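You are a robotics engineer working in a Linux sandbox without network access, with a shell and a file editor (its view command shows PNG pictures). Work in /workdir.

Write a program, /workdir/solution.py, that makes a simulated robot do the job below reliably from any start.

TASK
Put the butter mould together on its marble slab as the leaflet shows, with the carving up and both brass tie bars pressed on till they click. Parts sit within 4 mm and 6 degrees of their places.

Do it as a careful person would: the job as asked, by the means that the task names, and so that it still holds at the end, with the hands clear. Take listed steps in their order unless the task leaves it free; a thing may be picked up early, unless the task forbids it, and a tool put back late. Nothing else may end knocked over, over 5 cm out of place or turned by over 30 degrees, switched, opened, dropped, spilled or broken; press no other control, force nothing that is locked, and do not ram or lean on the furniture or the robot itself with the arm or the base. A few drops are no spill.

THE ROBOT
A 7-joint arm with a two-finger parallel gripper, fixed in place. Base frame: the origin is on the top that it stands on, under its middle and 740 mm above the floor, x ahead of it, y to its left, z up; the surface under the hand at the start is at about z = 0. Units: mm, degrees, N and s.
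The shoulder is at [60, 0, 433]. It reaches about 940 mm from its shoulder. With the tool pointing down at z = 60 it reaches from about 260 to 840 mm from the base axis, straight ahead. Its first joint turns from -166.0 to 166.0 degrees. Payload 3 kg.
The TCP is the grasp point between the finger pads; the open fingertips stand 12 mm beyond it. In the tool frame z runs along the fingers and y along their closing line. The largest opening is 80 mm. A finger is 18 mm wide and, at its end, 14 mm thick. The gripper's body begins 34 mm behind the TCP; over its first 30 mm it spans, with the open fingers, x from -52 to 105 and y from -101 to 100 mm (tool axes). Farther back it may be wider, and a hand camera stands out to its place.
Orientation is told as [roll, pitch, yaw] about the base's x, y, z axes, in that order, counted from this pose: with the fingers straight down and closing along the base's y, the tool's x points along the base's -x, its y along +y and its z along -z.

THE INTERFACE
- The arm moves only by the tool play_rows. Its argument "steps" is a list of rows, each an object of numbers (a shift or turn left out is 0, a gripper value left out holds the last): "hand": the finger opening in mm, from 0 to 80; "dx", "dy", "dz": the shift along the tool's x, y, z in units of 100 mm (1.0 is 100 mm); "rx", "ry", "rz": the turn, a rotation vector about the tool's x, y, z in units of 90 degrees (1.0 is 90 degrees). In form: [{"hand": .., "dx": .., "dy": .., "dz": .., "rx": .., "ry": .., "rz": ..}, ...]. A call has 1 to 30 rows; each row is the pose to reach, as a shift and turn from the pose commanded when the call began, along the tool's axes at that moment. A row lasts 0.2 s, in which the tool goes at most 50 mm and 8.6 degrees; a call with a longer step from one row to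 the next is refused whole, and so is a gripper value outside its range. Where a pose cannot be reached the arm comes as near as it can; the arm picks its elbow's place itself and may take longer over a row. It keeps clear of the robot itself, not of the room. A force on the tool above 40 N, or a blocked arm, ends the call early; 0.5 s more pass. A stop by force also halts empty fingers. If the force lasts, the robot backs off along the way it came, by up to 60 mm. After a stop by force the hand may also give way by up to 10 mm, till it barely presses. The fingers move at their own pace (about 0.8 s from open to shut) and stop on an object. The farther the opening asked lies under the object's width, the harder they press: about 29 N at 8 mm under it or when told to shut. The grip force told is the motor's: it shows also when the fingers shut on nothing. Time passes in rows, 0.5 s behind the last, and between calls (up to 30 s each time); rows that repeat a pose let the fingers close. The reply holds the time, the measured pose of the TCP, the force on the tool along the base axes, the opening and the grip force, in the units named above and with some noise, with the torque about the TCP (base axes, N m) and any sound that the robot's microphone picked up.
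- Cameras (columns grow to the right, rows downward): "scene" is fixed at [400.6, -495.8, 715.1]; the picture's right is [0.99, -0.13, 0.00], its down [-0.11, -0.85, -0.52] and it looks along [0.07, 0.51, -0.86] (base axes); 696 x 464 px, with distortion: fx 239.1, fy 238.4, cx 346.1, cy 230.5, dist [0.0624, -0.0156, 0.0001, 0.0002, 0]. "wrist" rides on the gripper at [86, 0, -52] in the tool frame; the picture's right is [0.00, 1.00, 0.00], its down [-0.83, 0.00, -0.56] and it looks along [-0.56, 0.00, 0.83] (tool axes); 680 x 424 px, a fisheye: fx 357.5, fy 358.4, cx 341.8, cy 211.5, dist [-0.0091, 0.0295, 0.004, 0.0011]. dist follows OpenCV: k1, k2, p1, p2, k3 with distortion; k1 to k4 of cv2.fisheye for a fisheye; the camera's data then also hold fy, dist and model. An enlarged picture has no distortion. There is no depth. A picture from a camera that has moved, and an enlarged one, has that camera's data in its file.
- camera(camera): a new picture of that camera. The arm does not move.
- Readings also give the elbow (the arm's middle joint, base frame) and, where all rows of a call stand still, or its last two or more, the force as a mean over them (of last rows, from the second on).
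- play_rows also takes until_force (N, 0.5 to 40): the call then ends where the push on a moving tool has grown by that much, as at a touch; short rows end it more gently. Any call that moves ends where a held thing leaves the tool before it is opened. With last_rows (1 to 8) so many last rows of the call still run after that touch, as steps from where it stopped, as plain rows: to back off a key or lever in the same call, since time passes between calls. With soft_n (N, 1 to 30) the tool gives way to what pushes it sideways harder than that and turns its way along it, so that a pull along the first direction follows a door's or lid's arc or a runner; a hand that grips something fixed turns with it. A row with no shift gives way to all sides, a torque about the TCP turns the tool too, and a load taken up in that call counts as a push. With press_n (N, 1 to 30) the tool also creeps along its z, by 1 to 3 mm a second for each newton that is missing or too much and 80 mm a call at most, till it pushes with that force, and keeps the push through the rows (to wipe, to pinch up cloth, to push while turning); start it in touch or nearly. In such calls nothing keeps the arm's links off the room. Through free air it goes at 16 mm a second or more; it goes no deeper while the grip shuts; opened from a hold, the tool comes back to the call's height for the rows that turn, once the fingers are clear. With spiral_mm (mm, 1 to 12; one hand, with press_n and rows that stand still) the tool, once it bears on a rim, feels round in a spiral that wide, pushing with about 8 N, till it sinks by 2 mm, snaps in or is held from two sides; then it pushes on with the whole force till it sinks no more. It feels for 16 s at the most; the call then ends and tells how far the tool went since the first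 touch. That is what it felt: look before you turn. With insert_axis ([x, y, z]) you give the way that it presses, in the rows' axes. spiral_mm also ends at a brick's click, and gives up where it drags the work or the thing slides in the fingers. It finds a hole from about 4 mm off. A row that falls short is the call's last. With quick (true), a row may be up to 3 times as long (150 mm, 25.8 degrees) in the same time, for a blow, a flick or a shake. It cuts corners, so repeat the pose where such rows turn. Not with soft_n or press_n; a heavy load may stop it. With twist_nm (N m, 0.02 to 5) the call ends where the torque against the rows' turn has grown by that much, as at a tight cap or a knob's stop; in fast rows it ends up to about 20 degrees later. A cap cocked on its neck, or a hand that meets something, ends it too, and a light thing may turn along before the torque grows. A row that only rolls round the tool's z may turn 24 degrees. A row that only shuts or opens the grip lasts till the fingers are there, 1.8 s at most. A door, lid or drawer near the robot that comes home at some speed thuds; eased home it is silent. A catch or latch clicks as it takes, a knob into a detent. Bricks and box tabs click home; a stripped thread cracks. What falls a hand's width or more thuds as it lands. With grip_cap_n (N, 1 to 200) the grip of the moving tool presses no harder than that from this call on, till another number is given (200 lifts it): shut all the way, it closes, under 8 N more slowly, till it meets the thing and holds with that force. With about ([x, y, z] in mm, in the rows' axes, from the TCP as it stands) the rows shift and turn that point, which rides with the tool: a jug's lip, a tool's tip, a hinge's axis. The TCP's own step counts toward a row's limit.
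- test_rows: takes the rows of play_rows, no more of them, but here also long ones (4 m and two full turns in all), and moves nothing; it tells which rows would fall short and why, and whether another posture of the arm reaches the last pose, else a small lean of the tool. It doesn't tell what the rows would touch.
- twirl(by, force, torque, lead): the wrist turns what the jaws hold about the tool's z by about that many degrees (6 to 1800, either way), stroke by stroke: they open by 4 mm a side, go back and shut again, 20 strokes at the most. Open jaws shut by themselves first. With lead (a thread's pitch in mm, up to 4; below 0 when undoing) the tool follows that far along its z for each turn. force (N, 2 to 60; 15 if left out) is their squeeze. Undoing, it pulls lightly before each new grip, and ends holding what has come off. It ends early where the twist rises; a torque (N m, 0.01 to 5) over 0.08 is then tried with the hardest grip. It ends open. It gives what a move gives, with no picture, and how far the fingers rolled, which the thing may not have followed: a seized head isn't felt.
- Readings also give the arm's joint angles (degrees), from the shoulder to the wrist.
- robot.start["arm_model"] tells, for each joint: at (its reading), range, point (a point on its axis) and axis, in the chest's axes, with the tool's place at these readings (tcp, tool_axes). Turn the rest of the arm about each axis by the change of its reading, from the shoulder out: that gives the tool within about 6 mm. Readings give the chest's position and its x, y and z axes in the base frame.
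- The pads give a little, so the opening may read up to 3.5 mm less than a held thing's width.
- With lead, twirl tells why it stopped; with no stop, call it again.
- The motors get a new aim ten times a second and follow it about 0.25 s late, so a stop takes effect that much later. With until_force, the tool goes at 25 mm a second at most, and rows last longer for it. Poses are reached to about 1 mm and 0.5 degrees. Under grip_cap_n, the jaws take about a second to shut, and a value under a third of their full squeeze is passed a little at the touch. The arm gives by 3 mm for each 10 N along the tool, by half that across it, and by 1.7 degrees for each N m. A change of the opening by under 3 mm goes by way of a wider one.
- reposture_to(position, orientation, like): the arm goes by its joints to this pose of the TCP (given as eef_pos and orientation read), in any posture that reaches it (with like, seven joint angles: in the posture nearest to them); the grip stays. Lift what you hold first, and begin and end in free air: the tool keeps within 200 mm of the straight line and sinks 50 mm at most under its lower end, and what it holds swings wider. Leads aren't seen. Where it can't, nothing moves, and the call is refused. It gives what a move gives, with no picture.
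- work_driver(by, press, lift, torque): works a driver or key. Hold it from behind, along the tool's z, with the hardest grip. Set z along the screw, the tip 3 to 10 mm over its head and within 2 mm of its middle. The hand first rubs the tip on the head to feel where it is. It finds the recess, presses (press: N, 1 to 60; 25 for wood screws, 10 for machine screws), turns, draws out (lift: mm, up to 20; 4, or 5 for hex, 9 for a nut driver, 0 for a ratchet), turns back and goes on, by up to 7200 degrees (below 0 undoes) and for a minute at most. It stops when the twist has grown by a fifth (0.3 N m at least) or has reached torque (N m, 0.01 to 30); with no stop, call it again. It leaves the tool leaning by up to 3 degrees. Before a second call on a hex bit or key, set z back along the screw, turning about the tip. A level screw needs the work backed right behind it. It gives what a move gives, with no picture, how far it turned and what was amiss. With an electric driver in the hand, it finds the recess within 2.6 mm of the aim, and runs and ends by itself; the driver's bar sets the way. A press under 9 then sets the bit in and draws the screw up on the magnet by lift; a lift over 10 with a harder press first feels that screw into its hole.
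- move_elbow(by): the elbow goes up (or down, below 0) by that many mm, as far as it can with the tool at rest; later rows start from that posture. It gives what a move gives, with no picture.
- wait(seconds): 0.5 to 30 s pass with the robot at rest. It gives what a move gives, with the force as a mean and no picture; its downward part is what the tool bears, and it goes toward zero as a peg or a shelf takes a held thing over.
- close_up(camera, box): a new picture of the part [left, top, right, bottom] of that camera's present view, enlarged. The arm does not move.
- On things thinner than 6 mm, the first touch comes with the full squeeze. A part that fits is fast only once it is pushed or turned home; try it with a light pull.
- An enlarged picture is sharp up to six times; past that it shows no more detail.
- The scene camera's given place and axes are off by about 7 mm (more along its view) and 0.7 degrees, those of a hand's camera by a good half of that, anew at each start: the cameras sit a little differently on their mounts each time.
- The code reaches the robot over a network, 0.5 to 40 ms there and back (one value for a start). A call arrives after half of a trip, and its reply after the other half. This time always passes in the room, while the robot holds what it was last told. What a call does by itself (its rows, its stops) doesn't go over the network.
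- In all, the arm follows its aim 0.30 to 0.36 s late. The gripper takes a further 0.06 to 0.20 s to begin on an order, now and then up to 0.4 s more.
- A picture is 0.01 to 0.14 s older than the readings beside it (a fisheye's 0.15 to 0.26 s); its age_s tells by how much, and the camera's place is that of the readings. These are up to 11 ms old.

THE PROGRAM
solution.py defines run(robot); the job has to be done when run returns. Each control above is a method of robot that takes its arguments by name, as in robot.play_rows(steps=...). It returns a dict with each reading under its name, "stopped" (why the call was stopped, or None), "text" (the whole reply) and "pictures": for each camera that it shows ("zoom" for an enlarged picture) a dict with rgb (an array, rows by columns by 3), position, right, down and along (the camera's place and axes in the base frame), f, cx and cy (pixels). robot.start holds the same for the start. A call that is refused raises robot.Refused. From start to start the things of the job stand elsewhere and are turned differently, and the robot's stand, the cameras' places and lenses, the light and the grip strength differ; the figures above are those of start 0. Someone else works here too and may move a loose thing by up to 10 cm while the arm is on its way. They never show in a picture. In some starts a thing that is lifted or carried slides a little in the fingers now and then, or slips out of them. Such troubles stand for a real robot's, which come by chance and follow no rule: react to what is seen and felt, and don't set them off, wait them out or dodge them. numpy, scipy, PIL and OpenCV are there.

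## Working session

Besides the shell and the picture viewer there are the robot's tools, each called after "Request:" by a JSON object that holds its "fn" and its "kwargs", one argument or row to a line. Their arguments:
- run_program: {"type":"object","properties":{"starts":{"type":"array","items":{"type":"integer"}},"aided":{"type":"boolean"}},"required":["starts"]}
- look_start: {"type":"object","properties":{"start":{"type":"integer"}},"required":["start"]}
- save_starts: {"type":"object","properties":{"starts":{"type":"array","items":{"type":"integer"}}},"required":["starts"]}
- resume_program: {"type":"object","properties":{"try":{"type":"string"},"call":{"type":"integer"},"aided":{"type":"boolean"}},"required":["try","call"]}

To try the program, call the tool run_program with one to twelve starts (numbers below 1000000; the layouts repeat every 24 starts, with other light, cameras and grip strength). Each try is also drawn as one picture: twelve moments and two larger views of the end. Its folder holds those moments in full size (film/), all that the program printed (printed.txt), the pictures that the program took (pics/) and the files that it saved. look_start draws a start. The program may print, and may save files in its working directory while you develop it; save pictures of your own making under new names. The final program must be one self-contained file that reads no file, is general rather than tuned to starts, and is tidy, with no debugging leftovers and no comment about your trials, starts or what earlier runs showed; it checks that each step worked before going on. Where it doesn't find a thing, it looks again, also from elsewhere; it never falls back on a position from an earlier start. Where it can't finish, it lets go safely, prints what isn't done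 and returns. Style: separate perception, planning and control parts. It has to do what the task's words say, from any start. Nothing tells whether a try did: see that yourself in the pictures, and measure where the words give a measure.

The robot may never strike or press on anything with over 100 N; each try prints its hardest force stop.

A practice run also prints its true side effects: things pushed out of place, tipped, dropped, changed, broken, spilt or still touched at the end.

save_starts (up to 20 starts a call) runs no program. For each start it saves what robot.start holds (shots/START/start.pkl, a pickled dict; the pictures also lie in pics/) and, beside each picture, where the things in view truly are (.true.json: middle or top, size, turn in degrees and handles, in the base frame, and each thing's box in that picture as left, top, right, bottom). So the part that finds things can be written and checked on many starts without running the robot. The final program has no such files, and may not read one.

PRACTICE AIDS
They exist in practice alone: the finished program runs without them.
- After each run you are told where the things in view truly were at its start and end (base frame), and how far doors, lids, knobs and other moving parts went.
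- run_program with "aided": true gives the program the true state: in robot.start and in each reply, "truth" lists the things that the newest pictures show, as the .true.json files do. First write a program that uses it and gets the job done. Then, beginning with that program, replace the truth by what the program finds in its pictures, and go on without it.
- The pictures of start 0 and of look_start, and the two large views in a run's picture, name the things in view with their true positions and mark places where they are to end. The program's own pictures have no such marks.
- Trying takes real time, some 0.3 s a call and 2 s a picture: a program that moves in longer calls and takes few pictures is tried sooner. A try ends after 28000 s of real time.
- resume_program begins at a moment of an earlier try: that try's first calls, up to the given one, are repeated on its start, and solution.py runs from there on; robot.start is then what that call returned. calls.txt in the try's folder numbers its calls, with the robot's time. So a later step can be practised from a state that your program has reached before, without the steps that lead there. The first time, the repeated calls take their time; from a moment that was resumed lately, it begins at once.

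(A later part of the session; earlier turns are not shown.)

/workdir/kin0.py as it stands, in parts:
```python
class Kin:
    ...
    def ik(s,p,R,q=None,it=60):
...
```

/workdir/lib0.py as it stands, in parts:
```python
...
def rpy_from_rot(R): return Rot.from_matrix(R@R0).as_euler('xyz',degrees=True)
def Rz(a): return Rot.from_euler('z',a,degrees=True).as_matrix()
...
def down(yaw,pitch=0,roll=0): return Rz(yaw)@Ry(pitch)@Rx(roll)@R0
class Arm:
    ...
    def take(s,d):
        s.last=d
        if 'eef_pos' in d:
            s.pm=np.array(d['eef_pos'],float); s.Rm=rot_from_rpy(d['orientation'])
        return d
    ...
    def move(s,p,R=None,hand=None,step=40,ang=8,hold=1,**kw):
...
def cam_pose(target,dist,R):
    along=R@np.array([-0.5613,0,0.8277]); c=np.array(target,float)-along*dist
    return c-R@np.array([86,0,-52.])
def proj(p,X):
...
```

```bash
cd /workdir; cat runs/007_start1/printed.txt | cut -c1-170 | head -85
```

```text
ik [-30.5 -17.7  -0.  154.3  -0.   43.4 -60.5] 9.25343817704044e-13
t: 4.9
eef_pos: [399.9, -199.8, 330.2]
orientation: [0.1, 0.1, 29.8]
wrist_force: [-0.1, 0.3, -0.2]
ft_torque: [0.0, 0.0, -0.01]
opening: 79.9
gripper_force: 0.0
joint angles: [-30.2, -17.7, -0.3, 154.2, -0.2, 43.6, -60.1]
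elbow: [45.8, 6.5, 761.3]
chest position: [0.1, 0.1, 433.1]
chest axes: [[1.0, 0.0, 0.0], [0.0, 1.0, 0.0], [0.0, 0.0, 1.0]]
rep t 4.9 err [-0.1  0.2  0.2] [ 0.04  0.14 -0.2 ] [-30.2, -17.7, -0.3, 154.2, -0.2, 43.6, -60.1] fk [-0.  -0.2  0.1] None
move t 6.3 err [ 3.1 -0.3  0.3] [-0.05  0.09 -0.3 ] [-29.3, 4.0, -0.9, 156.7, -0.1, 19.4, -59.9] fk [-0.2  0.6 -0. ] None
hold t 7.4 err [ 2.9 -0.1  0.2] [-0.05  0.09 -0.3 ] [-29.3, 4.0, -0.9, 156.7, 0.0, 19.4, -59.9] fk [0.  0.4 0.1] None
hold t 8.4 err [ 2.9 -0.1  0.2] [-0.05  0.09 -0.3 ] [-29.3, 4.0, -0.9, 156.7, 0.0, 19.4, -59.9] fk [0.  0.4 0.1] None
hold t 9.4 err [ 2.9 -0.1  0.2] [-0.05  0.09 -0.3 ] [-29.3, 4.0, -0.9, 156.7, 0.0, 19.4, -59.9] fk [0.  0.4 0.1] None
corr t 10.5 err [-1.3 -0.4  0.1] [-0.05  0.09  0.2 ] [-29.6, 3.6, -1.0, 157.3, 0.0, 19.2, -60.8] fk [-0.1  0.   0.2] None
corr t 11.5 err [-0.4  0.8  0.1] [-0.05  0.09  0.3 ] [-29.4, 3.6, -1.0, 157.3, 0.0, 19.2, -60.6] fk [-0.3  0.   0.2] None
corr t 12.5 err [-0.6 -0.1  0. ] [ 0.11 -0.4  -0.3 ] [-29.6, 3.7, -0.9, 157.4, 1.0, 18.6, -61.1] fk [ 0.1 -0.3  0. ] None
corr t 13.6 err [-0.4 -0.2  0. ] [-0.05  0.09  0.3 ] [-29.5, 3.8, -1.0, 157.1, 0.0, 19.2, -60.7] fk [ 0.3 -0.1 -0.1] None
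wait t 16.1 err [-0.4 -0.1  0. ] [0.04 0.14 0.2 ] [-29.5, 3.7, -1.0, 157.2, 0.0, 19.2, -60.7] fk [-0.2  0.   0.1] None
down t 17.1 err [-1.1 -0.6 -0.7] [-0.05  0.09  0.2 ] [-29.5, 5.8, -1.0, 157.0, 0.1, 17.3, -60.8] fk [0.5 0.4 0.3] None
down t 18.1 err [-1.1 -1.6 -0.2] [-0.05  0.09  0.2 ] [-29.6, 7.7, -1.0, 156.7, 0.2, 15.6, -61.1] fk [0.7 0.2 0.8] None
down t 19.2 err [-0.3  0.  -0.6] [-0.05  0.09  0.3 ] [-29.4, 9.9, -0.9, 156.4, 0.3, 13.8, -60.9] fk [0.5 0.4 0.1] None
down t 20.2 err [-0.3 -0.2 -0.7] [0.04 0.14 0.2 ] [-29.5, 12.0, -0.8, 156.1, 0.5, 12.1, -61.1] fk [-0.3  0.8 -0.3] None
ik [ 46.2 -27.1  -0.  162.4  -0.   44.7 106.2] 1.1485324961982288e-12
rep t 26.8 err [ 0.  -0.2 -0.2] [-0.12 -0.19  0.2 ] [44.1, -27.1, 2.3, 162.4, 1.2, 44.6, 105.1] fk [0.3 0.1 0.3] None
move t 28.4 err [ 0.3 -1.2  0.9] [ 0.09  0.05 -0.1 ] [44.5, 9.7, 1.2, 164.1, -0.6, 6.2, 106.5] fk [ 0.4  0.1 -0. ] None
hold t 29.5 err [ 0.3 -1.4  0.8] [ 0.09  0.05 -0.1 ] [44.6, 9.7, 1.1, 164.2, -0.7, 6.1, 106.5] fk [-0.1 -0.1 -0.1] None
hold t 30.5 err [ 0.3 -1.4  0.8] [ 0.09  0.05 -0.1 ] [44.6, 9.7, 1.1, 164.2, -0.7, 6.1, 106.5] fk [-0.1 -0.1 -0.1] None
hold t 31.5 err [ 0.3 -1.4  0.8] [ 0.09  0.05 -0.1 ] [44.6, 9.7, 1.1, 164.2, -0.7, 6.1, 106.5] fk [-0.1 -0.1 -0.1] None
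corr t 32.6 err [0.  0.3 0.7] [ 0.09  0.05 -0.1 ] [44.9, 9.8, 1.1, 164.0, -0.7, 6.2, 106.8] fk [-0.3  0.3 -0.1] None
corr t 33.6 err [-0.8  0.3 -0.4] [-0.36  0.02  0.4 ] [50.0, 10.0, -3.0, 163.9, 2.0, 6.4, 104.8] fk [ 0.1 -0.3 -0. ] None
corr t 34.6 err [ 0.1  0.4 -0.5] [ 0.09  0.05 -0.1 ] [48.6, 10.1, -1.5, 163.9, 3.5, 6.0, 103.7] fk [-0.2  0.2  0. ] None
corr t 35.7 err [ 0.2 -0.5 -0.6] [ 0.09  0.05 -0.1 ] [48.4, 10.0, -1.5, 164.0, 3.5, 5.9, 103.6] fk [0.5 0.1 0.5] None
wait t 38.2 err [ 0.2 -0.5 -0.6] [ 0.09  0.05 -0.1 ] [48.4, 10.0, -1.5, 164.0, 3.5, 5.9, 103.6] fk [0.5 0.1 0.5] None
down t 39.2 err [-1.1  0.1  0.1] [ 0.09  0.05 -0.2 ] [48.2, 12.4, -0.9, 163.5, 4.0, 4.1, 103.5] fk [ 0.2  0.3 -0.2] None
down t 40.2 err [-0.1  0.2  1.4] [ 0.09  0.05 -0.2 ] [50.0, 14.6, -1.3, 162.8, 9.8, 2.6, 99.1] fk [-0.1  0.2 -0.1] None
down t 41.3 err [0.1 0.6 1.4] [ 0.09  0.05 -0.1 ] [48.9, 17.0, -0.2, 162.1, 10.2, 0.8, 98.6] fk [ 0.4 -0.   0.3] None
down t 42.3 err [-0.2 -0.3 -0.2] [ 0.09  0.05 -0.1 ] [47.8, 19.8, 0.9, 161.4, 10.5, -1.2, 98.3] fk [-0.  -0.2  0. ] None
ik [76.6 32.9  0.  86.5  0.  60.6 76.6] 1.9691137908567696e-13
rep t 47.4 err [ 0.1  0.1 -0.6] [-0.2  0.1 -0.1] [74.9, 33.1, 2.1, 86.2, -1.3, 60.9, 77.4] fk [0.5 0.  0.3] None
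move t 49.2 err [ 2.   3.8 -0.3] [-0.1  0.1 -0.2] [74.9, 53.1, 2.0, 84.8, -2.3, 42.2, 77.9] fk [-0.3  0.6  0.7] None
hold t 50.2 err [ 1.9  3.5 -0.4] [-0.1  0.1 -0.2] [74.9, 53.1, 2.0, 84.9, -2.3, 42.2, 77.9] fk [-0.4  0.2  0.1] None
hold t 51.3 err [ 1.9  3.5 -0.5] [-0.1  0.1 -0.2] [74.9, 53.1, 2.0, 84.9, -2.3, 42.2, 77.9] fk [-0.4  0.2  0.2] None
hold t 52.3 err [ 1.9  3.5 -0.5] [-0.1  0.1 -0.2] [74.9, 53.1, 2.0, 84.9, -2.3, 42.2, 77.9] fk [-0.4  0.2  0.2] None
corr t 53.3 err [-0.2 -1.5  0.5] [-0.1  0.1  0.3] [74.8, 52.1, 2.1, 86.7, -2.4, 41.4, 77.6] fk [ 0.3 -0.   0. ] None
corr t 54.4 err [-0.9 -0.3 -0.6] [ 0.3 -0.2 -0.1] [75.1, 52.2, 1.9, 86.8, -2.5, 40.6, 78.2] fk [0.  0.6 0.4] None
corr t 55.4 err [ 0.2 -0.9  0.2] [-0.3  0.2 -0.1] [74.8, 52.3, 2.1, 86.3, -2.3, 41.8, 77.9] fk [-0.  -0.1  0.1] None
corr t 56.4 err [-0.4 -0.2  0.5] [ 0.3 -0.2 -0.1] [75.1, 52.1, 1.9, 86.8, -2.4, 40.8, 78.2] fk [-0.6  0.3  0.2] None
wait t 58.9 err [-0.4 -0.2  0.4] [ 0.3 -0.2 -0.1] [75.1, 52.1, 1.9, 86.8, -2.4, 40.8, 78.2] fk [-0.6  0.3  0.3] None
down t 60.0 err [-0.3 -0.2  0. ] [ 0.3 -0.2 -0.1] [75.1, 53.4, 1.8, 86.2, -2.5, 40.1, 78.2] fk [ 0.5 -0.   0. ] None
down t 61.0 err [ 0. -1.  0.] [ 0.3 -0.2 -0.1] [75.1, 54.5, 1.8, 85.8, -2.5, 39.3, 78.2] fk [-0.   0.5  0.5] None
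down t 62.0 err [-1.6 -0.4  0. ] [ 0.3 -0.2 -0.1] [75.2, 55.9, 1.8, 85.0, -2.5, 38.8, 78.3] fk [ 0.3  0.1 -0.3] None
down t 63.1 err [-1.4 -0.6  0.3] [ 0.3 -0.2 -0.1] [75.3, 57.1, 1.7, 84.3, -2.6, 38.3, 78.3] fk [0.1 0.3 0.2] None
ik [-90.  -49.2  -0.  173.   -0.   53.1  30. ] 35.076745240367075
rep t 71.8 err [-0.1 -0.1 -0.1] [ 0.17 -0.1   0.1 ] [-123.0, -58.2, 40.5, 173.6, 38.2, 63.3, 1.5] fk [0.2 0.1 0.3] None
move t 73.5 err [-2.8 -1.   0.6] [ 0.31 -0.06  0.2 ] [-152.8, -79.1, 107.1, 170.5, 105.0, 76.7, -23.6] fk [0.4 0.  0.3] None
hold t 74.6 err [-3.  -0.8  0.2] [ 0.22 -0.01  0.2 ] [-152.8, -79.1, 107.3, 170.5, 105.2, 76.6, -23.6] fk [ 0.4 -0.   0.1] None
hold t 75.6 err [-3.  -0.8  0.2] [ 0.22 -0.01  0.2 ] [-152.8, -79.1, 107.3, 170.5, 105.2, 76.6, -23.6] fk [ 0.4 -0.   0.1] None
hold t 76.7 err [-3.  -0.8  0.2] [ 0.22 -0.01  0.2 ] [-152.8, -79.1, 107.3, 170.5, 105.2, 76.6, -23.6] fk [ 0.4 -0.   0.1] None
corr t 77.7 err [1.6 0.1 0. ] [-0.27 -0.07 -0.3 ] [-151.4, -78.5, 107.5, 170.9, 105.8, 75.8, -22.2] fk [0.4 0.2 0.1] None
corr t 78.7 err [ 0.8 -0.1  0.1] [ 0.22 -0.01  0.1 ] [-151.9, -78.7, 107.3, 170.6, 105.1, 76.2, -22.8] fk [0.4 0.1 0.1] None
corr t 79.8 err [-0.2  0.7  0.2] [-0.27 -0.07  0.2 ] [-151.7, -78.6, 107.5, 171.0, 105.8, 75.9, -23.1] fk [-0.1  0.1  0.2] None
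corr t 80.8 err [-0.3  0.5 -0.9] [ 0.22 -0.01 -0.3 ] [-152.1, -78.6, 107.6, 170.7, 105.4, 76.0, -22.6] fk [-0.2  0.3  0.2] None
wait t 83.3 err [-0.3  0.5 -0.9] [ 0.22 -0.01 -0.3 ] [-152.1, -78.6, 107.6, 170.7, 105.4, 76.0, -22.6] fk [-0.2  0.3  0.2] None
down t 84.3 err [ 0.2  0.5 -0.3] [ 0.22 -0.01 -0.3 ] [-153.0, -78.3, 109.8, 170.0, 107.4, 75.2, -22.9] fk [0.3 0.3 0.2] None
down t 85.4 err [ 0.8 -0.3 -0.4] [ 0.22 -0.01 -0.3 ] [-154.2, -78.3, 112.0, 169.0, 109.3, 74.5, -23.3] fk [ 0.4 -0.2  0.4] None
down t 86.4 err [0.3 0.8 0.7] [ 0.22 -0.01 -0.3 ] [-155.1, -78.2, 114.1, 168.4, 111.3, 73.9, -23.8] fk [ 1.  -0.3  0.1] None
down t 87.4 err [ 0.6 -0.3 -0.3] [ 0.22 -0.01 -0.3 ] [-156.1, -79.2, 116.5, 167.4, 113.6, 73.9, -24.0] fk [-0.2 -0.2  0.6] None
ik [ 39.8 -34.7  -0.  167.9  -0.   46.8 -80.2] 6.471917183748599e-12
rep t 95.5 err [-0.3  0.   0. ] [-0.14  0.04 -0.  ] [39.7, -34.7, 0.2, 167.9, 0.0, 46.9, -80.1] fk [-0.  -0.1 -0. ] None
move t 97.1 err [0.3 0.7 1.6] [-0.14  0.04 -0.1 ] [39.5, 6.8, 0.1, 169.6, -1.1, 3.7, -79.2] fk [0.3 0.3 0.3] None
hold t 98.2 err [0.1 0.6 1.6] [-0.14  0.04 -0.1 ] [39.5, 6.8, 0.1, 169.6, -1.1, 3.6, -79.2] fk [0.8 0.7 0.5] None
hold t 99.2 err [0.1 0.6 1.6] [-0.14  0.04 -0.1 ] [39.5, 6.8, 0.1, 169.6, -1.1, 3.6, -79.2] fk [0.8 0.7 0.5] None
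hold t 100.2 err [0.1 0.6 1.6] [-0.14  0.04 -0.1 ] [39.5, 6.8, 0.1, 169.6, -1.1, 3.6, -79.2] fk [0.8 0.7 0.5] None
corr t 101.3 err [0.2 0.7 0.6] [-0.14  0.04 -0.1 ] [39.5, 7.1, 0.1, 169.6, -1.2, 3.4, -79.2] fk [0.  0.2 0.1] None
corr t 102.3 err [-0.6 -0.6 -0.7] [0.4  0.11 0.4 ] [36.8, 7.3, 2.8, 169.9, 0.4, 2.6, -81.2] fk [0.3 0.4 0.6] None
corr t 103.3 err [ 0.6 -0.3 -0.4] [-0.14  0.04 -0.1 ] [39.5, 7.4, 0.0, 169.6, -1.1, 3.1, -79.3] fk [-0.2  0.4 -0. ] None
corr t 104.4 err [-0.7  0.7 -0.6] [-0.14  0.04 -0.1 ] [39.7, 7.4, 0.0, 169.7, -1.1, 3.1, -79.1] fk [-0.4 -0.4 -0.2] None
wait t 106.9 err [-0.7  0.6 -0.6] [-0.14  0.04 -0.1 ] [39.7, 7.4, 0.0, 169.7, -1.1, 3.1, -79.1] fk [-0.4 -0.3 -0.2] None
down t 107.9 err [-0.7 -0.1 -1.1] [-0.14  0.04 -0.1 ] [39.8, 10.3, -0.3, 169.1, -1.4, 0.7, -79.0] fk [ 0.2 -0.   0.1] None
down t 108.9 err [ 0.   0.  -0.6] [-0.14  0.04 -0.1 ] [39.8, 13.1, -0.4, 168.4, -1.6, -1.3, -78.9] fk [-0.4 -0.4 -0.5] None
down t 110.0 err [-0.5 -1.  -1.4] [-0.14  0.04 -0.1 ] [39.9, 15.9, -0.6, 167.7, -1.7, -3.6, -78.9] fk [0.7 0.5 0.4] None
```

```bash
cd /workdir; cat lib0.py kin0.py > solution.py; cat >> solution.py <<'E'
def run(robot):
    a=Arm(robot); K=Kin(robot.start)
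    a.move(np.r_[a.p[:2],400])
    views=[]
    azs=[-75,-25,25,75]
    if a.p[1]>0: azs=azs[::-1]
    plan=[(az,32,380) for az in azs]+[(az,8,470) for az in azs[::-1]]
    for az,pitch,r in plan:
        R=down(az,pitch); c=np.array([60+r*np.cos(np.radians(az)),r*np.sin(np.radians(az)),500])
        P=c-R@np.array([86,0,-52.])
        q,e=K.ik(P,R)
        d=a.take(robot.reposture_to(position=[float(v) for v in P],orientation=[float(v) for v in rpy_from_rot(R)],like=[float(v) for v in q]))
        a.take(robot.wait(seconds=0.5))
        d=robot.camera(camera='wrist')
        views.append(dict(pic=d['pictures']['wrist'],p=d['eef_pos'],o=d['orientation'],truth=d['truth']))
    pickle.dump(views,open('survey.pkl','wb'))
E
```

```text
(no output)
```

Request:
{"fn": "run_program", "kwargs": {
  "starts": [0,1,2,3,4,5,6,7,8,9,10,11],
  "aided": true
}}

```text
start 0: the program crashed; ended at 5 s after 4 calls; force stops 0; side effects: none; picture: runs/008_start0/film.png
truly, at the start (base frame, mm): marble slab middle [324.0, 112.0, 43.0], turned 135.0 degrees; carved plate middle [229.0, -33.0, 8.0], turned -141.0 degrees; grooved side board middle [574.0, 355.0, 32.0], turned 138.0 degrees; dark end board middle [507.0, 280.0, 32.0], turned -132.0 degrees; grooved side board middle [539.0, 316.0, 32.0], turned 138.0 degrees; dark end board middle [478.0, 247.0, 32.0], turned -132.0 degrees; butter press middle [386.0, -247.0, 37.0], turned 66.0 degrees; brass tie bar middle [180.0, -217.0, 8.0], turned -162.0 degrees; brass tie bar middle [108.0, -327.0, 8.0], turned 56.0 degrees; board stand middle [526.0, 301.0, 9.0], turned -132.0 degrees
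truly, at the end (base frame, mm): marble slab middle [324.0, 112.0, 43.0], turned 135.0 degrees; carved plate middle [229.0, -33.0, 8.0], turned -141.0 degrees; grooved side board middle [574.0, 355.0, 32.0], turned 138.0 degrees; dark end board middle [507.0, 280.0, 32.0], turned -132.0 degrees; grooved side board middle [539.0, 316.0, 32.0], turned 138.0 degrees; dark end board middle [478.0, 247.0, 32.0], turned -132.0 degrees; butter press middle [386.0, -247.0, 37.0], turned 66.0 degrees; brass tie bar middle [180.0, -217.0, 8.0], turned -162.0 degrees; brass tie bar middle [108.0, -327.0, 8.0], turned 56.0 degrees
Traceback (most recent call last):
  File "solution.py", line 114, in run
    views.append(dict(pic=d['pictures']['wrist'],p=d['eef_pos'],o=d['orientation'],truth=d['truth']))
                                                   ~^^^^^^^^^^^
KeyError: 'eef_pos'

start 1: the program crashed; ended at 5 s after 4 calls; force stops 0; side effects: none; picture: runs/008_start1/film.png
truly, at the start (base frame, mm): marble slab middle [249.0, 252.0, 43.0], turned -145.0 degrees; carved plate middle [216.0, 39.0, 8.0], turned -68.0 degrees; grooved side board middle [223.0, 685.0, 26.0], turned 0.0 degrees; dark end board middle [266.0, 463.0, 32.0], turned -87.0 degrees; grooved side board middle [464.0, 646.0, 26.0], turned 64.0 degrees; dark end board middle [268.0, 419.0, 32.0], turned -87.0 degrees; butter press middle [321.0, 38.0, 37.0], turned -100.0 degrees; brass tie bar middle [491.0, -26.0, 8.0], turned -62.0 degrees; brass tie bar middle [368.0, -87.0, 8.0], turned -145.0 degrees; board stand middle [265.0, 491.0, 9.0], turned -87.0 degrees; butter mould leaflet middle [537.0, 278.0, 133.0], turned -99.0 degrees
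truly, at the end (base frame, mm): marble slab middle [249.0, 252.0, 43.0], turned -145.0 degrees; carved plate middle [216.0, 39.0, 8.0], turned -68.0 degrees; grooved side board middle [223.0, 685.0, 26.0], turned 0.0 degrees; dark end board middle [266.0, 463.0, 32.0], turned -87.0 degrees; grooved side board middle [464.0, 646.0, 26.0], turned 64.0 degrees; dark end board middle [268.0, 419.0, 32.0], turned -87.0 degrees; butter press middle [321.0, 38.0, 37.0], turned -100.0 degrees; brass tie bar middle [491.0, -26.0, 8.0], turned -62.0 degrees; brass tie bar middle [368.0, -87.0, 8.0], turned -145.0 degrees; board stand middle [265.0, 491.0, 9.0], turned -87.0 degrees
Traceback (most recent call last):
  File "solution.py", line 114, in run
    views.append(dict(pic=d['pictures']['wrist'],p=d['eef_pos'],o=d['orientation'],truth=d['truth']))
                                                   ~^^^^^^^^^^^
KeyError: 'eef_pos'

start 2: the program crashed; ended at 5 s after 4 calls; force stops 0; side effects: none; picture: runs/008_start2/film.png
truly, at the start (base frame, mm): marble slab middle [242.0, 528.0, 43.0], turned -177.0 degrees; carved plate middle [135.0, 333.0, 8.0], turned -76.0 degrees; grooved side board middle [175.0, 815.0, 32.0], turned -178.0 degrees; dark end board middle [178.0, 715.0, 32.0], turned -88.0 degrees; grooved side board middle [177.0, 763.0, 32.0], turned -178.0 degrees; dark end board middle [180.0, 671.0, 32.0], turned -88.0 degrees; butter press middle [365.0, 210.0, 37.0], turned 167.0 degrees; brass tie bar middle [359.0, 339.0, 8.0], turned -108.0 degrees; brass tie bar middle [297.0, 103.0, 8.0], turned 119.0 degrees; butter mould leaflet middle [534.0, 486.0, 133.0], turned -87.0 degrees
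truly, at the end (base frame, mm): marble slab middle [242.0, 528.0, 43.0], turned -177.0 degrees; carved plate middle [135.0, 333.0, 8.0], turned -76.0 degrees; grooved side board middle [175.0, 815.0, 32.0], turned -178.0 degrees; dark end board middle [178.0, 715.0, 32.0], turned -88.0 degrees; grooved side board middle [177.0, 763.0, 32.0], turned -178.0 degrees; dark end board middle [180.0, 671.0, 32.0], turned -88.0 degrees; butter press middle [365.0, 210.0, 37.0], turned 167.0 degrees; brass tie bar middle [359.0, 339.0, 8.0], turned -108.0 degrees; brass tie bar middle [297.0, 103.0, 8.0], turned 119.0 degrees
Traceback (most recent call last):
  File "solution.py", line 114, in run
    views.append(dict(pic=d['pictures']['wrist'],p=d['eef_pos'],o=d['orientation'],truth=d['truth']))
                                                   ~^^^^^^^^^^^
KeyError: 'eef_pos'

start 3: the program crashed; ended at 4 s after 4 calls; force stops 0; side effects: none; picture: runs/008_start3/film.png
truly, at the start (base frame, mm): marble slab middle [407.0, 249.0, 43.0], turned -2.0 degrees; carved plate middle [596.0, 167.0, 8.0], turned -11.0 degrees; grooved side board middle [351.0, 373.0, 26.0], turned -168.0 degrees; dark end board middle [203.0, 280.0, 32.0], turned 0.0 degrees; grooved side board middle [29.0, 329.0, 26.0], turned -99.0 degrees; dark end board middle [247.0, 280.0, 32.0], turned 0.0 degrees; butter press middle [639.0, 327.0, 37.0], turned 15.0 degrees; brass tie bar middle [785.0, 317.0, 8.0], turned 158.0 degrees; brass tie bar middle [866.0, 83.0, 8.0], turned 60.0 degrees; butter mould leaflet middle [374.0, 535.0, 133.0], turned 1.0 degrees; board stand middle [175.0, 280.0, 9.0], turned 0.0 degrees
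truly, at the end (base frame, mm): marble slab middle [407.0, 249.0, 43.0], turned -2.0 degrees; carved plate middle [596.0, 167.0, 8.0], turned -11.0 degrees; grooved side board middle [351.0, 373.0, 26.0], turned -168.0 degrees; dark end board middle [203.0, 280.0, 32.0], turned 0.0 degrees; grooved side board middle [29.0, 329.0, 26.0], turned -99.0 degrees; dark end board middle [247.0, 280.0, 32.0], turned 0.0 degrees; butter press middle [639.0, 327.0, 37.0], turned 15.0 degrees; brass tie bar middle [785.0, 317.0, 8.0], turned 158.0 degrees; brass tie bar middle [866.0, 83.0, 8.0], turned 60.0 degrees; butter mould leaflet middle [374.0, 535.0, 133.0], turned 1.0 degrees; board stand middle [175.0, 280.0, 9.0], turned 0.0 degrees
Traceback (most recent call last):
  File "solution.py", line 114, in run
    views.append(dict(pic=d['pictures']['wrist'],p=d['eef_pos'],o=d['orientation'],truth=d['truth']))
                                                   ~^^^^^^^^^^^
KeyError: 'eef_pos'

start 4: the program crashed; ended at 5 s after 4 calls; force stops 0; side effects: none; picture: runs/008_start4/film.png
truly, at the start (base frame, mm): marble slab middle [347.0, 88.0, 43.0], turned -67.0 degrees; carved plate middle [245.0, -92.0, 8.0], turned -42.0 degrees; grooved side board middle [594.0, 296.0, 32.0], turned 170.0 degrees; dark end board middle [577.0, 198.0, 32.0], turned -100.0 degrees; grooved side board middle [585.0, 245.0, 32.0], turned 170.0 degrees; dark end board middle [569.0, 154.0, 32.0], turned -100.0 degrees; butter press middle [216.0, -226.0, 37.0], turned 176.0 degrees; brass tie bar middle [306.0, -394.0, 8.0], turned -139.0 degrees; brass tie bar middle [19.0, -229.0, 8.0], turned -131.0 degrees; butter mould leaflet middle [616.0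, -110.0, 133.0], turned -141.0 degrees
truly, at the end (base frame, mm): marble slab middle [347.0, 88.0, 43.0], turned -67.0 degrees; carved plate middle [245.0, -92.0, 8.0], turned -42.0 degrees; grooved side board middle [594.0, 296.0, 32.0], turned 170.0 degrees; dark end board middle [577.0, 198.0, 32.0], turned -100.0 degrees; grooved side board middle [585.0, 245.0, 32.0], turned 170.0 degrees; dark end board middle [569.0, 154.0, 32.0], turned -100.0 degrees; butter press middle [216.0, -226.0, 37.0], turned 176.0 degrees; brass tie bar middle [306.0, -394.0, 8.0], turned -139.0 degrees; brass tie bar middle [19.0, -229.0, 8.0], turned -131.0 degrees
Traceback (most recent call last):
  File "solution.py", line 114, in run
    views.append(dict(pic=d['pictures']['wrist'],p=d['eef_pos'],o=d['orientation'],truth=d['truth']))
                                                   ~^^^^^^^^^^^
KeyError: 'eef_pos'

start 5: the program crashed; ended at 5 s after 4 calls; force stops 0; side effects: none; picture: runs/008_start5/film.png
truly, at the start (base frame, mm): marble slab middle [417.0, 114.0, 43.0], turned 152.0 degrees; carved plate middle [255.0, 16.0, 8.0], turned -157.0 degrees; grooved side board middle [515.0, 331.0, 26.0], turned 31.0 degrees; dark end board middle [684.0, 163.0, 32.0], turned -123.0 degrees; grooved side board middle [725.0, 452.0, 26.0], turned 113.0 degrees; dark end board middle [660.0, 126.0, 32.0], turned -123.0 degrees; butter press middle [346.0, -146.0, 37.0], turned 13.0 degrees; brass tie bar middle [181.0, -170.0, 8.0], turned -67.0 degrees; brass tie bar middle [284.0, -264.0, 8.0], turned 55.0 degrees
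truly, at the end (base frame, mm): marble slab middle [417.0, 114.0, 43.0], turned 152.0 degrees; carved plate middle [255.0, 16.0, 8.0], turned -157.0 degrees; grooved side board middle [515.0, 331.0, 26.0], turned 31.0 degrees; dark end board middle [684.0, 163.0, 32.0], turned -123.0 degrees; grooved side board middle [725.0, 452.0, 26.0], turned 113.0 degrees; dark end board middle [660.0, 126.0, 32.0], turned -123.0 degrees; butter press middle [346.0, -146.0, 37.0], turned 13.0 degrees; brass tie bar middle [181.0, -170.0, 8.0], turned -67.0 degrees; brass tie bar middle [284.0, -264.0, 8.0], turned 55.0 degrees
Traceback (most recent call last):
  File "solution.py", line 114, in run
    views.append(dict(pic=d['pictures']['wrist'],p=d['eef_pos'],o=d['orientation'],truth=d['truth']))
                                                   ~^^^^^^^^^^^
KeyError: 'eef_pos'

start 6: the program crashed; ended at 4 s after 4 calls; force stops 0; side effects: none; picture: runs/008_start6/film.png
truly, at the start (base frame, mm): marble slab middle [347.0, -46.0, 43.0], turned -51.0 degrees; carved plate middle [371.0, -286.0, 8.0], turned -179.0 degrees; grooved side board middle [834.0, -289.0, 26.0], turned 145.0 degrees; dark end board middle [587.0, -270.0, 32.0], turned 158.0 degrees; grooved side board middle [790.0, -123.0, 26.0], turned -17.0 degrees; dark end board middle [547.0, -254.0, 32.0], turned 158.0 degrees; butter press middle [181.0, -265.0, 37.0], turned 148.0 degrees; brass tie bar middle [32.0, -175.0, 8.0], turned 164.0 degrees; brass tie bar middle [58.0, -345.0, 8.0], turned -133.0 degrees; butter mould leaflet middle [366.0, -504.0, 133.0], turned 174.0 degrees
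truly, at the end (base frame, mm): marble slab middle [347.0, -46.0, 43.0], turned -51.0 degrees; carved plate middle [371.0, -286.0, 8.0], turned -179.0 degrees; grooved side board middle [834.0, -289.0, 26.0], turned 145.0 degrees; dark end board middle [587.0, -270.0, 32.0], turned 158.0 degrees; grooved side board middle [790.0, -123.0, 26.0], turned -17.0 degrees; dark end board middle [547.0, -254.0, 32.0], turned 158.0 degrees; butter press middle [181.0, -265.0, 37.0], turned 148.0 degrees; brass tie bar middle [32.0, -175.0, 8.0], turned 164.0 degrees; brass tie bar middle [58.0, -345.0, 8.0], turned -133.0 degrees; butter mould leaflet middle [366.0, -504.0, 133.0], turned 174.0 degrees
Traceback (most recent call last):
  File "solution.py", line 114, in run
    views.append(dict(pic=d['pictures']['wrist'],p=d['eef_pos'],o=d['orientation'],truth=d['truth']))
                                                   ~^^^^^^^^^^^
KeyError: 'eef_pos'

start 7: the program crashed; ended at 5 s after 4 calls; force stops 0; side effects: none; picture: runs/008_start7/film.png
truly, at the start (base frame, mm): marble slab middle [410.0, 144.0, 43.0], turned -36.0 degrees; carved plate middle [252.0, 30.0, 8.0], turned -116.0 degrees; grooved side board middle [839.0, 259.0, 26.0], turned 153.0 degrees; dark end board middle [581.0, 269.0, 32.0], turned -140.0 degrees; grooved side board middle [617.0, 300.0, 32.0], turned 130.0 degrees; dark end board middle [547.0, 241.0, 32.0], turned -140.0 degrees; butter press middle [372.0, -103.0, 37.0], turned -121.0 degrees; brass tie bar middle [277.0, -237.0, 8.0], turned -111.0 degrees; brass tie bar middle [97.0, -314.0, 8.0], turned -123.0 degrees; butter mould leaflet middle [652.0, -131.0, 133.0], turned -130.0 degrees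; board stand middle [602.0, 287.0, 9.0], turned -140.0 degrees
truly, at the end (base frame, mm): marble slab middle [410.0, 144.0, 43.0], turned -36.0 degrees; carved plate middle [252.0, 30.0, 8.0], turned -116.0 degrees; grooved side board middle [839.0, 259.0, 26.0], turned 153.0 degrees; dark end board middle [581.0, 269.0, 32.0], turned -140.0 degrees; grooved side board middle [617.0, 300.0, 32.0], turned 130.0 degrees; dark end board middle [547.0, 241.0, 32.0], turned -140.0 degrees; butter press middle [372.0, -103.0, 37.0], turned -121.0 degrees; brass tie bar middle [277.0, -237.0, 8.0], turned -111.0 degrees; brass tie bar middle [97.0, -314.0, 8.0], turned -123.0 degrees
Traceback (most recent call last):
  File "solution.py", line 114, in run
    views.append(dict(pic=d['pictures']['wrist'],p=d['eef_pos'],o=d['orientation'],truth=d['truth']))
                                                   ~^^^^^^^^^^^
KeyError: 'eef_pos'

start 8: the program crashed; ended at 6 s after 4 calls; force stops 0; side effects: none; picture: runs/008_start8/film.png
truly, at the start (base frame, mm): marble slab middle [230.0, 491.0, 43.0], turned -89.0 degrees; carved plate middle [379.0, 367.0, 8.0], turned -95.0 degrees; grooved side board middle [237.0, 805.0, 32.0], turned -167.0 degrees; dark end board middle [260.0, 708.0, 32.0], turned -77.0 degrees; grooved side board middle [374.0, 596.0, 26.0], turned -105.0 degrees; dark end board middle [270.0, 665.0, 32.0], turned -77.0 degrees; butter press middle [349.0, 70.0, 37.0], turned -122.0 degrees; brass tie bar middle [461.0, 166.0, 8.0], turned 98.0 degrees; brass tie bar middle [204.0, 264.0, 8.0], turned 104.0 degrees
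truly, at the end (base frame, mm): marble slab middle [230.0, 491.0, 43.0], turned -89.0 degrees; carved plate middle [379.0, 367.0, 8.0], turned -95.0 degrees; grooved side board middle [237.0, 805.0, 32.0], turned -167.0 degrees; dark end board middle [260.0, 708.0, 32.0], turned -77.0 degrees; grooved side board middle [374.0, 596.0, 26.0], turned -105.0 degrees; dark end board middle [270.0, 665.0, 32.0], turned -77.0 degrees; butter press middle [349.0, 70.0, 37.0], turned -122.0 degrees; brass tie bar middle [461.0, 166.0, 8.0], turned 98.0 degrees; brass tie bar middle [204.0, 264.0, 8.0], turned 104.0 degrees
Traceback (most recent call last):
  File "solution.py", line 114, in run
    views.append(dict(pic=d['pictures']['wrist'],p=d['eef_pos'],o=d['orientation'],truth=d['truth']))
                                                   ~^^^^^^^^^^^
KeyError: 'eef_pos'

start 9: the program crashed; ended at 5 s after 4 calls; force stops 0; side effects: none; picture: runs/008_start9/film.png
truly, at the start (base frame, mm): marble slab middle [407.0, 115.0, 43.0], turned -136.0 degrees; carved plate middle [334.0, -92.0, 8.0], turned -175.0 degrees; grooved side board middle [775.0, 316.0, 26.0], turned -56.0 degrees; dark end board middle [649.0, 184.0, 32.0], turned -114.0 degrees; grooved side board middle [551.0, 287.0, 26.0], turned -153.0 degrees; dark end board middle [630.0, 144.0, 32.0], turned -114.0 degrees; butter press middle [313.0, -278.0, 37.0], turned -154.0 degrees; brass tie bar middle [231.0, -188.0, 8.0], turned 143.0 degrees; brass tie bar middle [89.0, -252.0, 8.0], turned 39.0 degrees; board stand middle [660.0, 209.0, 9.0], turned -114.0 degrees; butter mould leaflet middle [614.0, -113.0, 133.0], turned -136.0 degrees
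truly, at the end (base frame, mm): marble slab middle [407.0, 115.0, 43.0], turned -136.0 degrees; carved plate middle [334.0, -92.0, 8.0], turned -175.0 degrees; grooved side board middle [775.0, 316.0, 26.0], turned -56.0 degrees; dark end board middle [649.0, 184.0, 32.0], turned -114.0 degrees; grooved side board middle [551.0, 287.0, 26.0], turned -153.0 degrees; dark end board middle [630.0, 144.0, 32.0], turned -114.0 degrees; butter press middle [313.0, -278.0, 37.0], turned -154.0 degrees; brass tie bar middle [231.0, -188.0, 8.0], turned 143.0 degrees; brass tie bar middle [89.0, -252.0, 8.0], turned 39.0 degrees
Traceback (most recent call last):
  File "solution.py", line 114, in run
    views.append(dict(pic=d['pictures']['wrist'],p=d['eef_pos'],o=d['orientation'],truth=d['truth']))
                                                   ~^^^^^^^^^^^
KeyError: 'eef_pos'

start 10: the program crashed; ended at 5 s after 4 calls; force stops 0; side effects: none; picture: runs/008_start10/film.png
truly, at the start (base frame, mm): marble slab middle [224.0, 322.0, 43.0], turned -170.0 degrees; carved plate middle [195.0, 87.0, 8.0], turned -72.0 degrees; grooved side board middle [373.0, 370.0, 26.0], turned -90.0 degrees; dark end board middle [263.0, 502.0, 32.0], turned -85.0 degrees; grooved side board middle [221.0, 702.0, 26.0], turned 157.0 degrees; dark end board middle [267.0, 458.0, 32.0], turned -85.0 degrees; butter press middle [362.0, 158.0, 37.0], turned -86.0 degrees; brass tie bar middle [324.0, 15.0, 8.0], turned 75.0 degrees; brass tie bar middle [269.0, -121.0, 8.0], turned -46.0 degrees; board stand middle [260.0, 530.0, 9.0], turned -85.0 degrees; butter mould leaflet middle [556.0, 192.0, 133.0], turned -88.0 degrees
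truly, at the end (base frame, mm): marble slab middle [224.0, 322.0, 43.0], turned -170.0 degrees; carved plate middle [195.0, 87.0, 8.0], turned -72.0 degrees; grooved side board middle [373.0, 370.0, 26.0], turned -90.0 degrees; dark end board middle [263.0, 502.0, 32.0], turned -85.0 degrees; grooved side board middle [221.0, 702.0, 26.0], turned 157.0 degrees; dark end board middle [267.0, 458.0, 32.0], turned -85.0 degrees; butter press middle [362.0, 158.0, 37.0], turned -86.0 degrees; brass tie bar middle [324.0, 15.0, 8.0], turned 75.0 degrees; brass tie bar middle [269.0, -121.0, 8.0], turned -46.0 degrees; board stand middle [260.0, 530.0, 9.0], turned -85.0 degrees
Traceback (most recent call last):
  File "solution.py", line 114, in run
    views.append(dict(pic=d['pictures']['wrist'],p=d['eef_pos'],o=d['orientation'],truth=d['truth']))
                                                   ~^^^^^^^^^^^
KeyError: 'eef_pos'

start 11: the program crashed; ended at 5 s after 4 calls; force stops 0; side effects: none; picture: runs/008_start11/film.png
truly, at the start (base frame, mm): marble slab middle [490.0, 190.0, 43.0], turned -126.0 degrees; carved plate middle [200.0, 9.0, 8.0], turned 135.0 degrees; grooved side board middle [806.0, 423.0, 32.0], turned 137.0 degrees; dark end board middle [737.0, 351.0, 32.0], turned -133.0 degrees; grooved side board middle [519.0, 492.0, 26.0], turned 59.0 degrees; dark end board middle [707.0, 319.0, 32.0], turned -133.0 degrees; butter press middle [358.0, 16.0, 37.0], turned -144.0 degrees; brass tie bar middle [338.0, -141.0, 8.0], turned 6.0 degrees; brass tie bar middle [284.0, 125.0, 8.0], turned -65.0 degrees
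truly, at the end (base frame, mm): marble slab middle [490.0, 190.0, 43.0], turned -126.0 degrees; carved plate middle [200.0, 9.0, 8.0], turned 135.0 degrees; grooved side board middle [806.0, 423.0, 32.0], turned 137.0 degrees; dark end board middle [737.0, 351.0, 32.0], turned -133.0 degrees; grooved side board middle [519.0, 492.0, 26.0], turned 59.0 degrees; dark end board middle [707.0, 319.0, 32.0], turned -133.0 degrees; butter press middle [358.0, 16.0, 37.0], turned -144.0 degrees; brass tie bar middle [338.0, -141.0, 8.0], turned 6.0 degrees; brass tie bar middle [284.0, 125.0, 8.0], turned -65.0 degrees
Traceback (most recent call last):
  File "solution.py", line 114, in run
    views.append(dict(pic=d['pictures']['wrist'],p=d['eef_pos'],o=d['orientation'],truth=d['truth']))
                                                   ~^^^^^^^^^^^
KeyError: 'eef_pos'
```

```bash
cd /workdir; cat lib0.py kin0.py > solution.py; cat >> solution.py <<'E'
def corners(t):
    c=np.array(t['centre']); h=np.array(t['size'])/2+8
    return np.array([c+Rz(t['yaw'])@(h*[i,j,k]) for i in(-1,1) for j in(-1,1) for k in(-1,1)])
def run(robot):
    a=Arm(robot); K=Kin(robot.start)
    a.move(np.r_[a.p[:2],400])
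    views=[]; zooms=[]; seen={}
    azs=[-75,-25,25,75]
    if a.p[1]>0: azs=azs[::-1]
    def go(P,R):
        q,e=K.ik(P,R)
        a.take(robot.reposture_to(position=[float(v) for v in P],orientation=[float(v) for v in rpy_from_rot(R)],like=[float(v) for v in q]))
        a.take(robot.wait(seconds=0.5))
    def zoom(w,t):
        uv=proj(w,corners(t)); lo=uv.min(0); hi=uv.max(0)
        if lo[0]<0 or lo[1]<0 or hi[0]>680 or hi[1]>424: return False
        d=robot.close_up(camera='wrist',box=[int(lo[0]),int(lo[1]),int(hi[0]),int(hi[1])])
        zooms.append(dict(pic=d['pictures']['zoom'],p=a.pm,R=a.Rm,thing=t,box=[int(lo[0]),int(lo[1]),int(hi[0]),int(hi[1])],w={k:v for k,v in w.items() if k!='rgb'})); return True
    plan=[(az,32,380) for az in azs]+[(az,8,470) for az in azs[::-1]]
    things={}
    for az,pitch,r in plan:
        R=down(az,pitch); c=np.array([60+r*np.cos(np.radians(az)),r*np.sin(np.radians(az)),500])
        go(c-R@np.array([86,0,-52.]),R)
        d=robot.camera(camera='wrist'); w=d['pictures']['wrist']
        views.append(dict(pic=w,p=a.pm,R=a.Rm,truth=d['truth']))
        for t in d['truth']:
            key=(t['name'],round(t['centre'][0]/20),round(t['centre'][1]/20)); things[key]=t
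            u,v=proj(w,t['centre'])[0]
            if key not in seen and 'leaflet' not in t['name'] and 'end' not in t['name'] and 'slab' not in t['name'] and abs(u-340)<200 and 30<v<280:
                if zoom(w,t): seen[key]=1
    slab=[t for t in things.values() if t['name']=='marble slab'][0]
    X=np.array(slab['centre']); az=np.degrees(np.arctan2(X[1],X[0]-60))
    for dyaw,pitch,dist in ((-100,10,430),(-50,30,380),(0,30,480),(0,10,280),(60,10,400),(110,20,430)):
        R=down(az+dyaw,pitch); P=cam_pose(X,dist,R)+R[:,0]*-20
        P[2]=max(P[2],300)
        try: go(P,R)
        except robot.Refused as e: print('refused',e); continue
        w=robot.camera(camera='wrist')['pictures']['wrist']
        zoom(w,slab)
    pickle.dump((views,zooms),open('survey.pkl','wb'))
E
```

```text
(no output)
```

Request:
{"fn": "run_program", "kwargs": {
  "starts": [6],
  "aided": true
}}

```text
start 6: the program ran to its end; ended at 49 s after 55 calls; force stops 0; side effects: none; picture: runs/009_start6/film.png
truly, at the start (base frame, mm): marble slab middle [347.0, -46.0, 43.0], turned -51.0 degrees; carved plate middle [371.0, -286.0, 8.0], turned -179.0 degrees; grooved side board middle [834.0, -289.0, 26.0], turned 145.0 degrees; dark end board middle [587.0, -270.0, 32.0], turned 158.0 degrees; grooved side board middle [790.0, -123.0, 26.0], turned -17.0 degrees; dark end board middle [547.0, -254.0, 32.0], turned 158.0 degrees; butter press middle [181.0, -265.0, 37.0], turned 148.0 degrees; brass tie bar middle [32.0, -175.0, 8.0], turned 164.0 degrees; brass tie bar middle [58.0, -345.0, 8.0], turned -133.0 degrees; butter mould leaflet middle [366.0, -504.0, 133.0], turned 174.0 degrees
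truly, at the end (base frame, mm): marble slab middle [347.0, -46.0, 43.0], turned -51.0 degrees; carved plate middle [371.0, -286.0, 8.0], turned -179.0 degrees; grooved side board middle [834.0, -289.0, 26.0], turned 145.0 degrees; dark end board middle [587.0, -270.0, 32.0], turned 158.0 degrees; grooved side board middle [790.0, -123.0, 26.0], turned -17.0 degrees; dark end board middle [547.0, -254.0, 32.0], turned 158.0 degrees; butter press middle [181.0, -265.0, 37.0], turned 148.0 degrees; brass tie bar middle [32.0, -175.0, 8.0], turned 164.0 degrees; brass tie bar middle [58.0, -345.0, 8.0], turned -133.0 degrees
```

```bash
cd /workdir; cat > showsurvey.py <<'E'
import sys,pickle
from PIL import Image
views,zooms=pickle.load(open(sys.argv[1]+'/survey.pkl','rb'))
W=Image.new('RGB',(680*3,424*3))
for k,v in enumerate(views): W.paste(Image.fromarray(v['pic']['rgb']),((k%3)*680,(k//3)*424))
W.save('v/survey.png')
W=Image.new('RGB',(500*4,500*((len(zooms)+3)//4)))
for k,v in enumerate(zooms):
    im=Image.fromarray(v['pic']['rgb']); print(v['thing']['name'],im.size,v['box'],v['pic']['f']); im.thumbnail((500,500)); W.paste(im,((k%4)*500,(k//4)*500))
W.save('v/zooms.png')
E
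python3 showsurvey.py runs/009_start6
```

```text
carved plate (680, 680) [447, 144, 538, 216] 2149.8
butter press (680, 680) [322, 64, 436, 181] 1874.4
brass tie bar (680, 680) [258, 10, 320, 88] 2400.7
brass tie bar (680, 680) [242, 122, 306, 203] 2536.7
grooved side board (680, 680) [359, 217, 409, 333] 1987.0
grooved side board (680, 680) [451, 153, 488, 280] 1788.5
board stand (680, 680) [281, 80, 366, 225] 1593.8
marble slab (680, 680) [211, 84, 470, 311] 856.5
marble slab (680, 680) [241, 59, 440, 329] 832.1
marble slab (680, 680) [230, 82, 455, 313] 980.0
marble slab (680, 680) [219, 101, 480, 297] 858.4
marble slab (680, 680) [222, 69, 452, 325] 872.7
```

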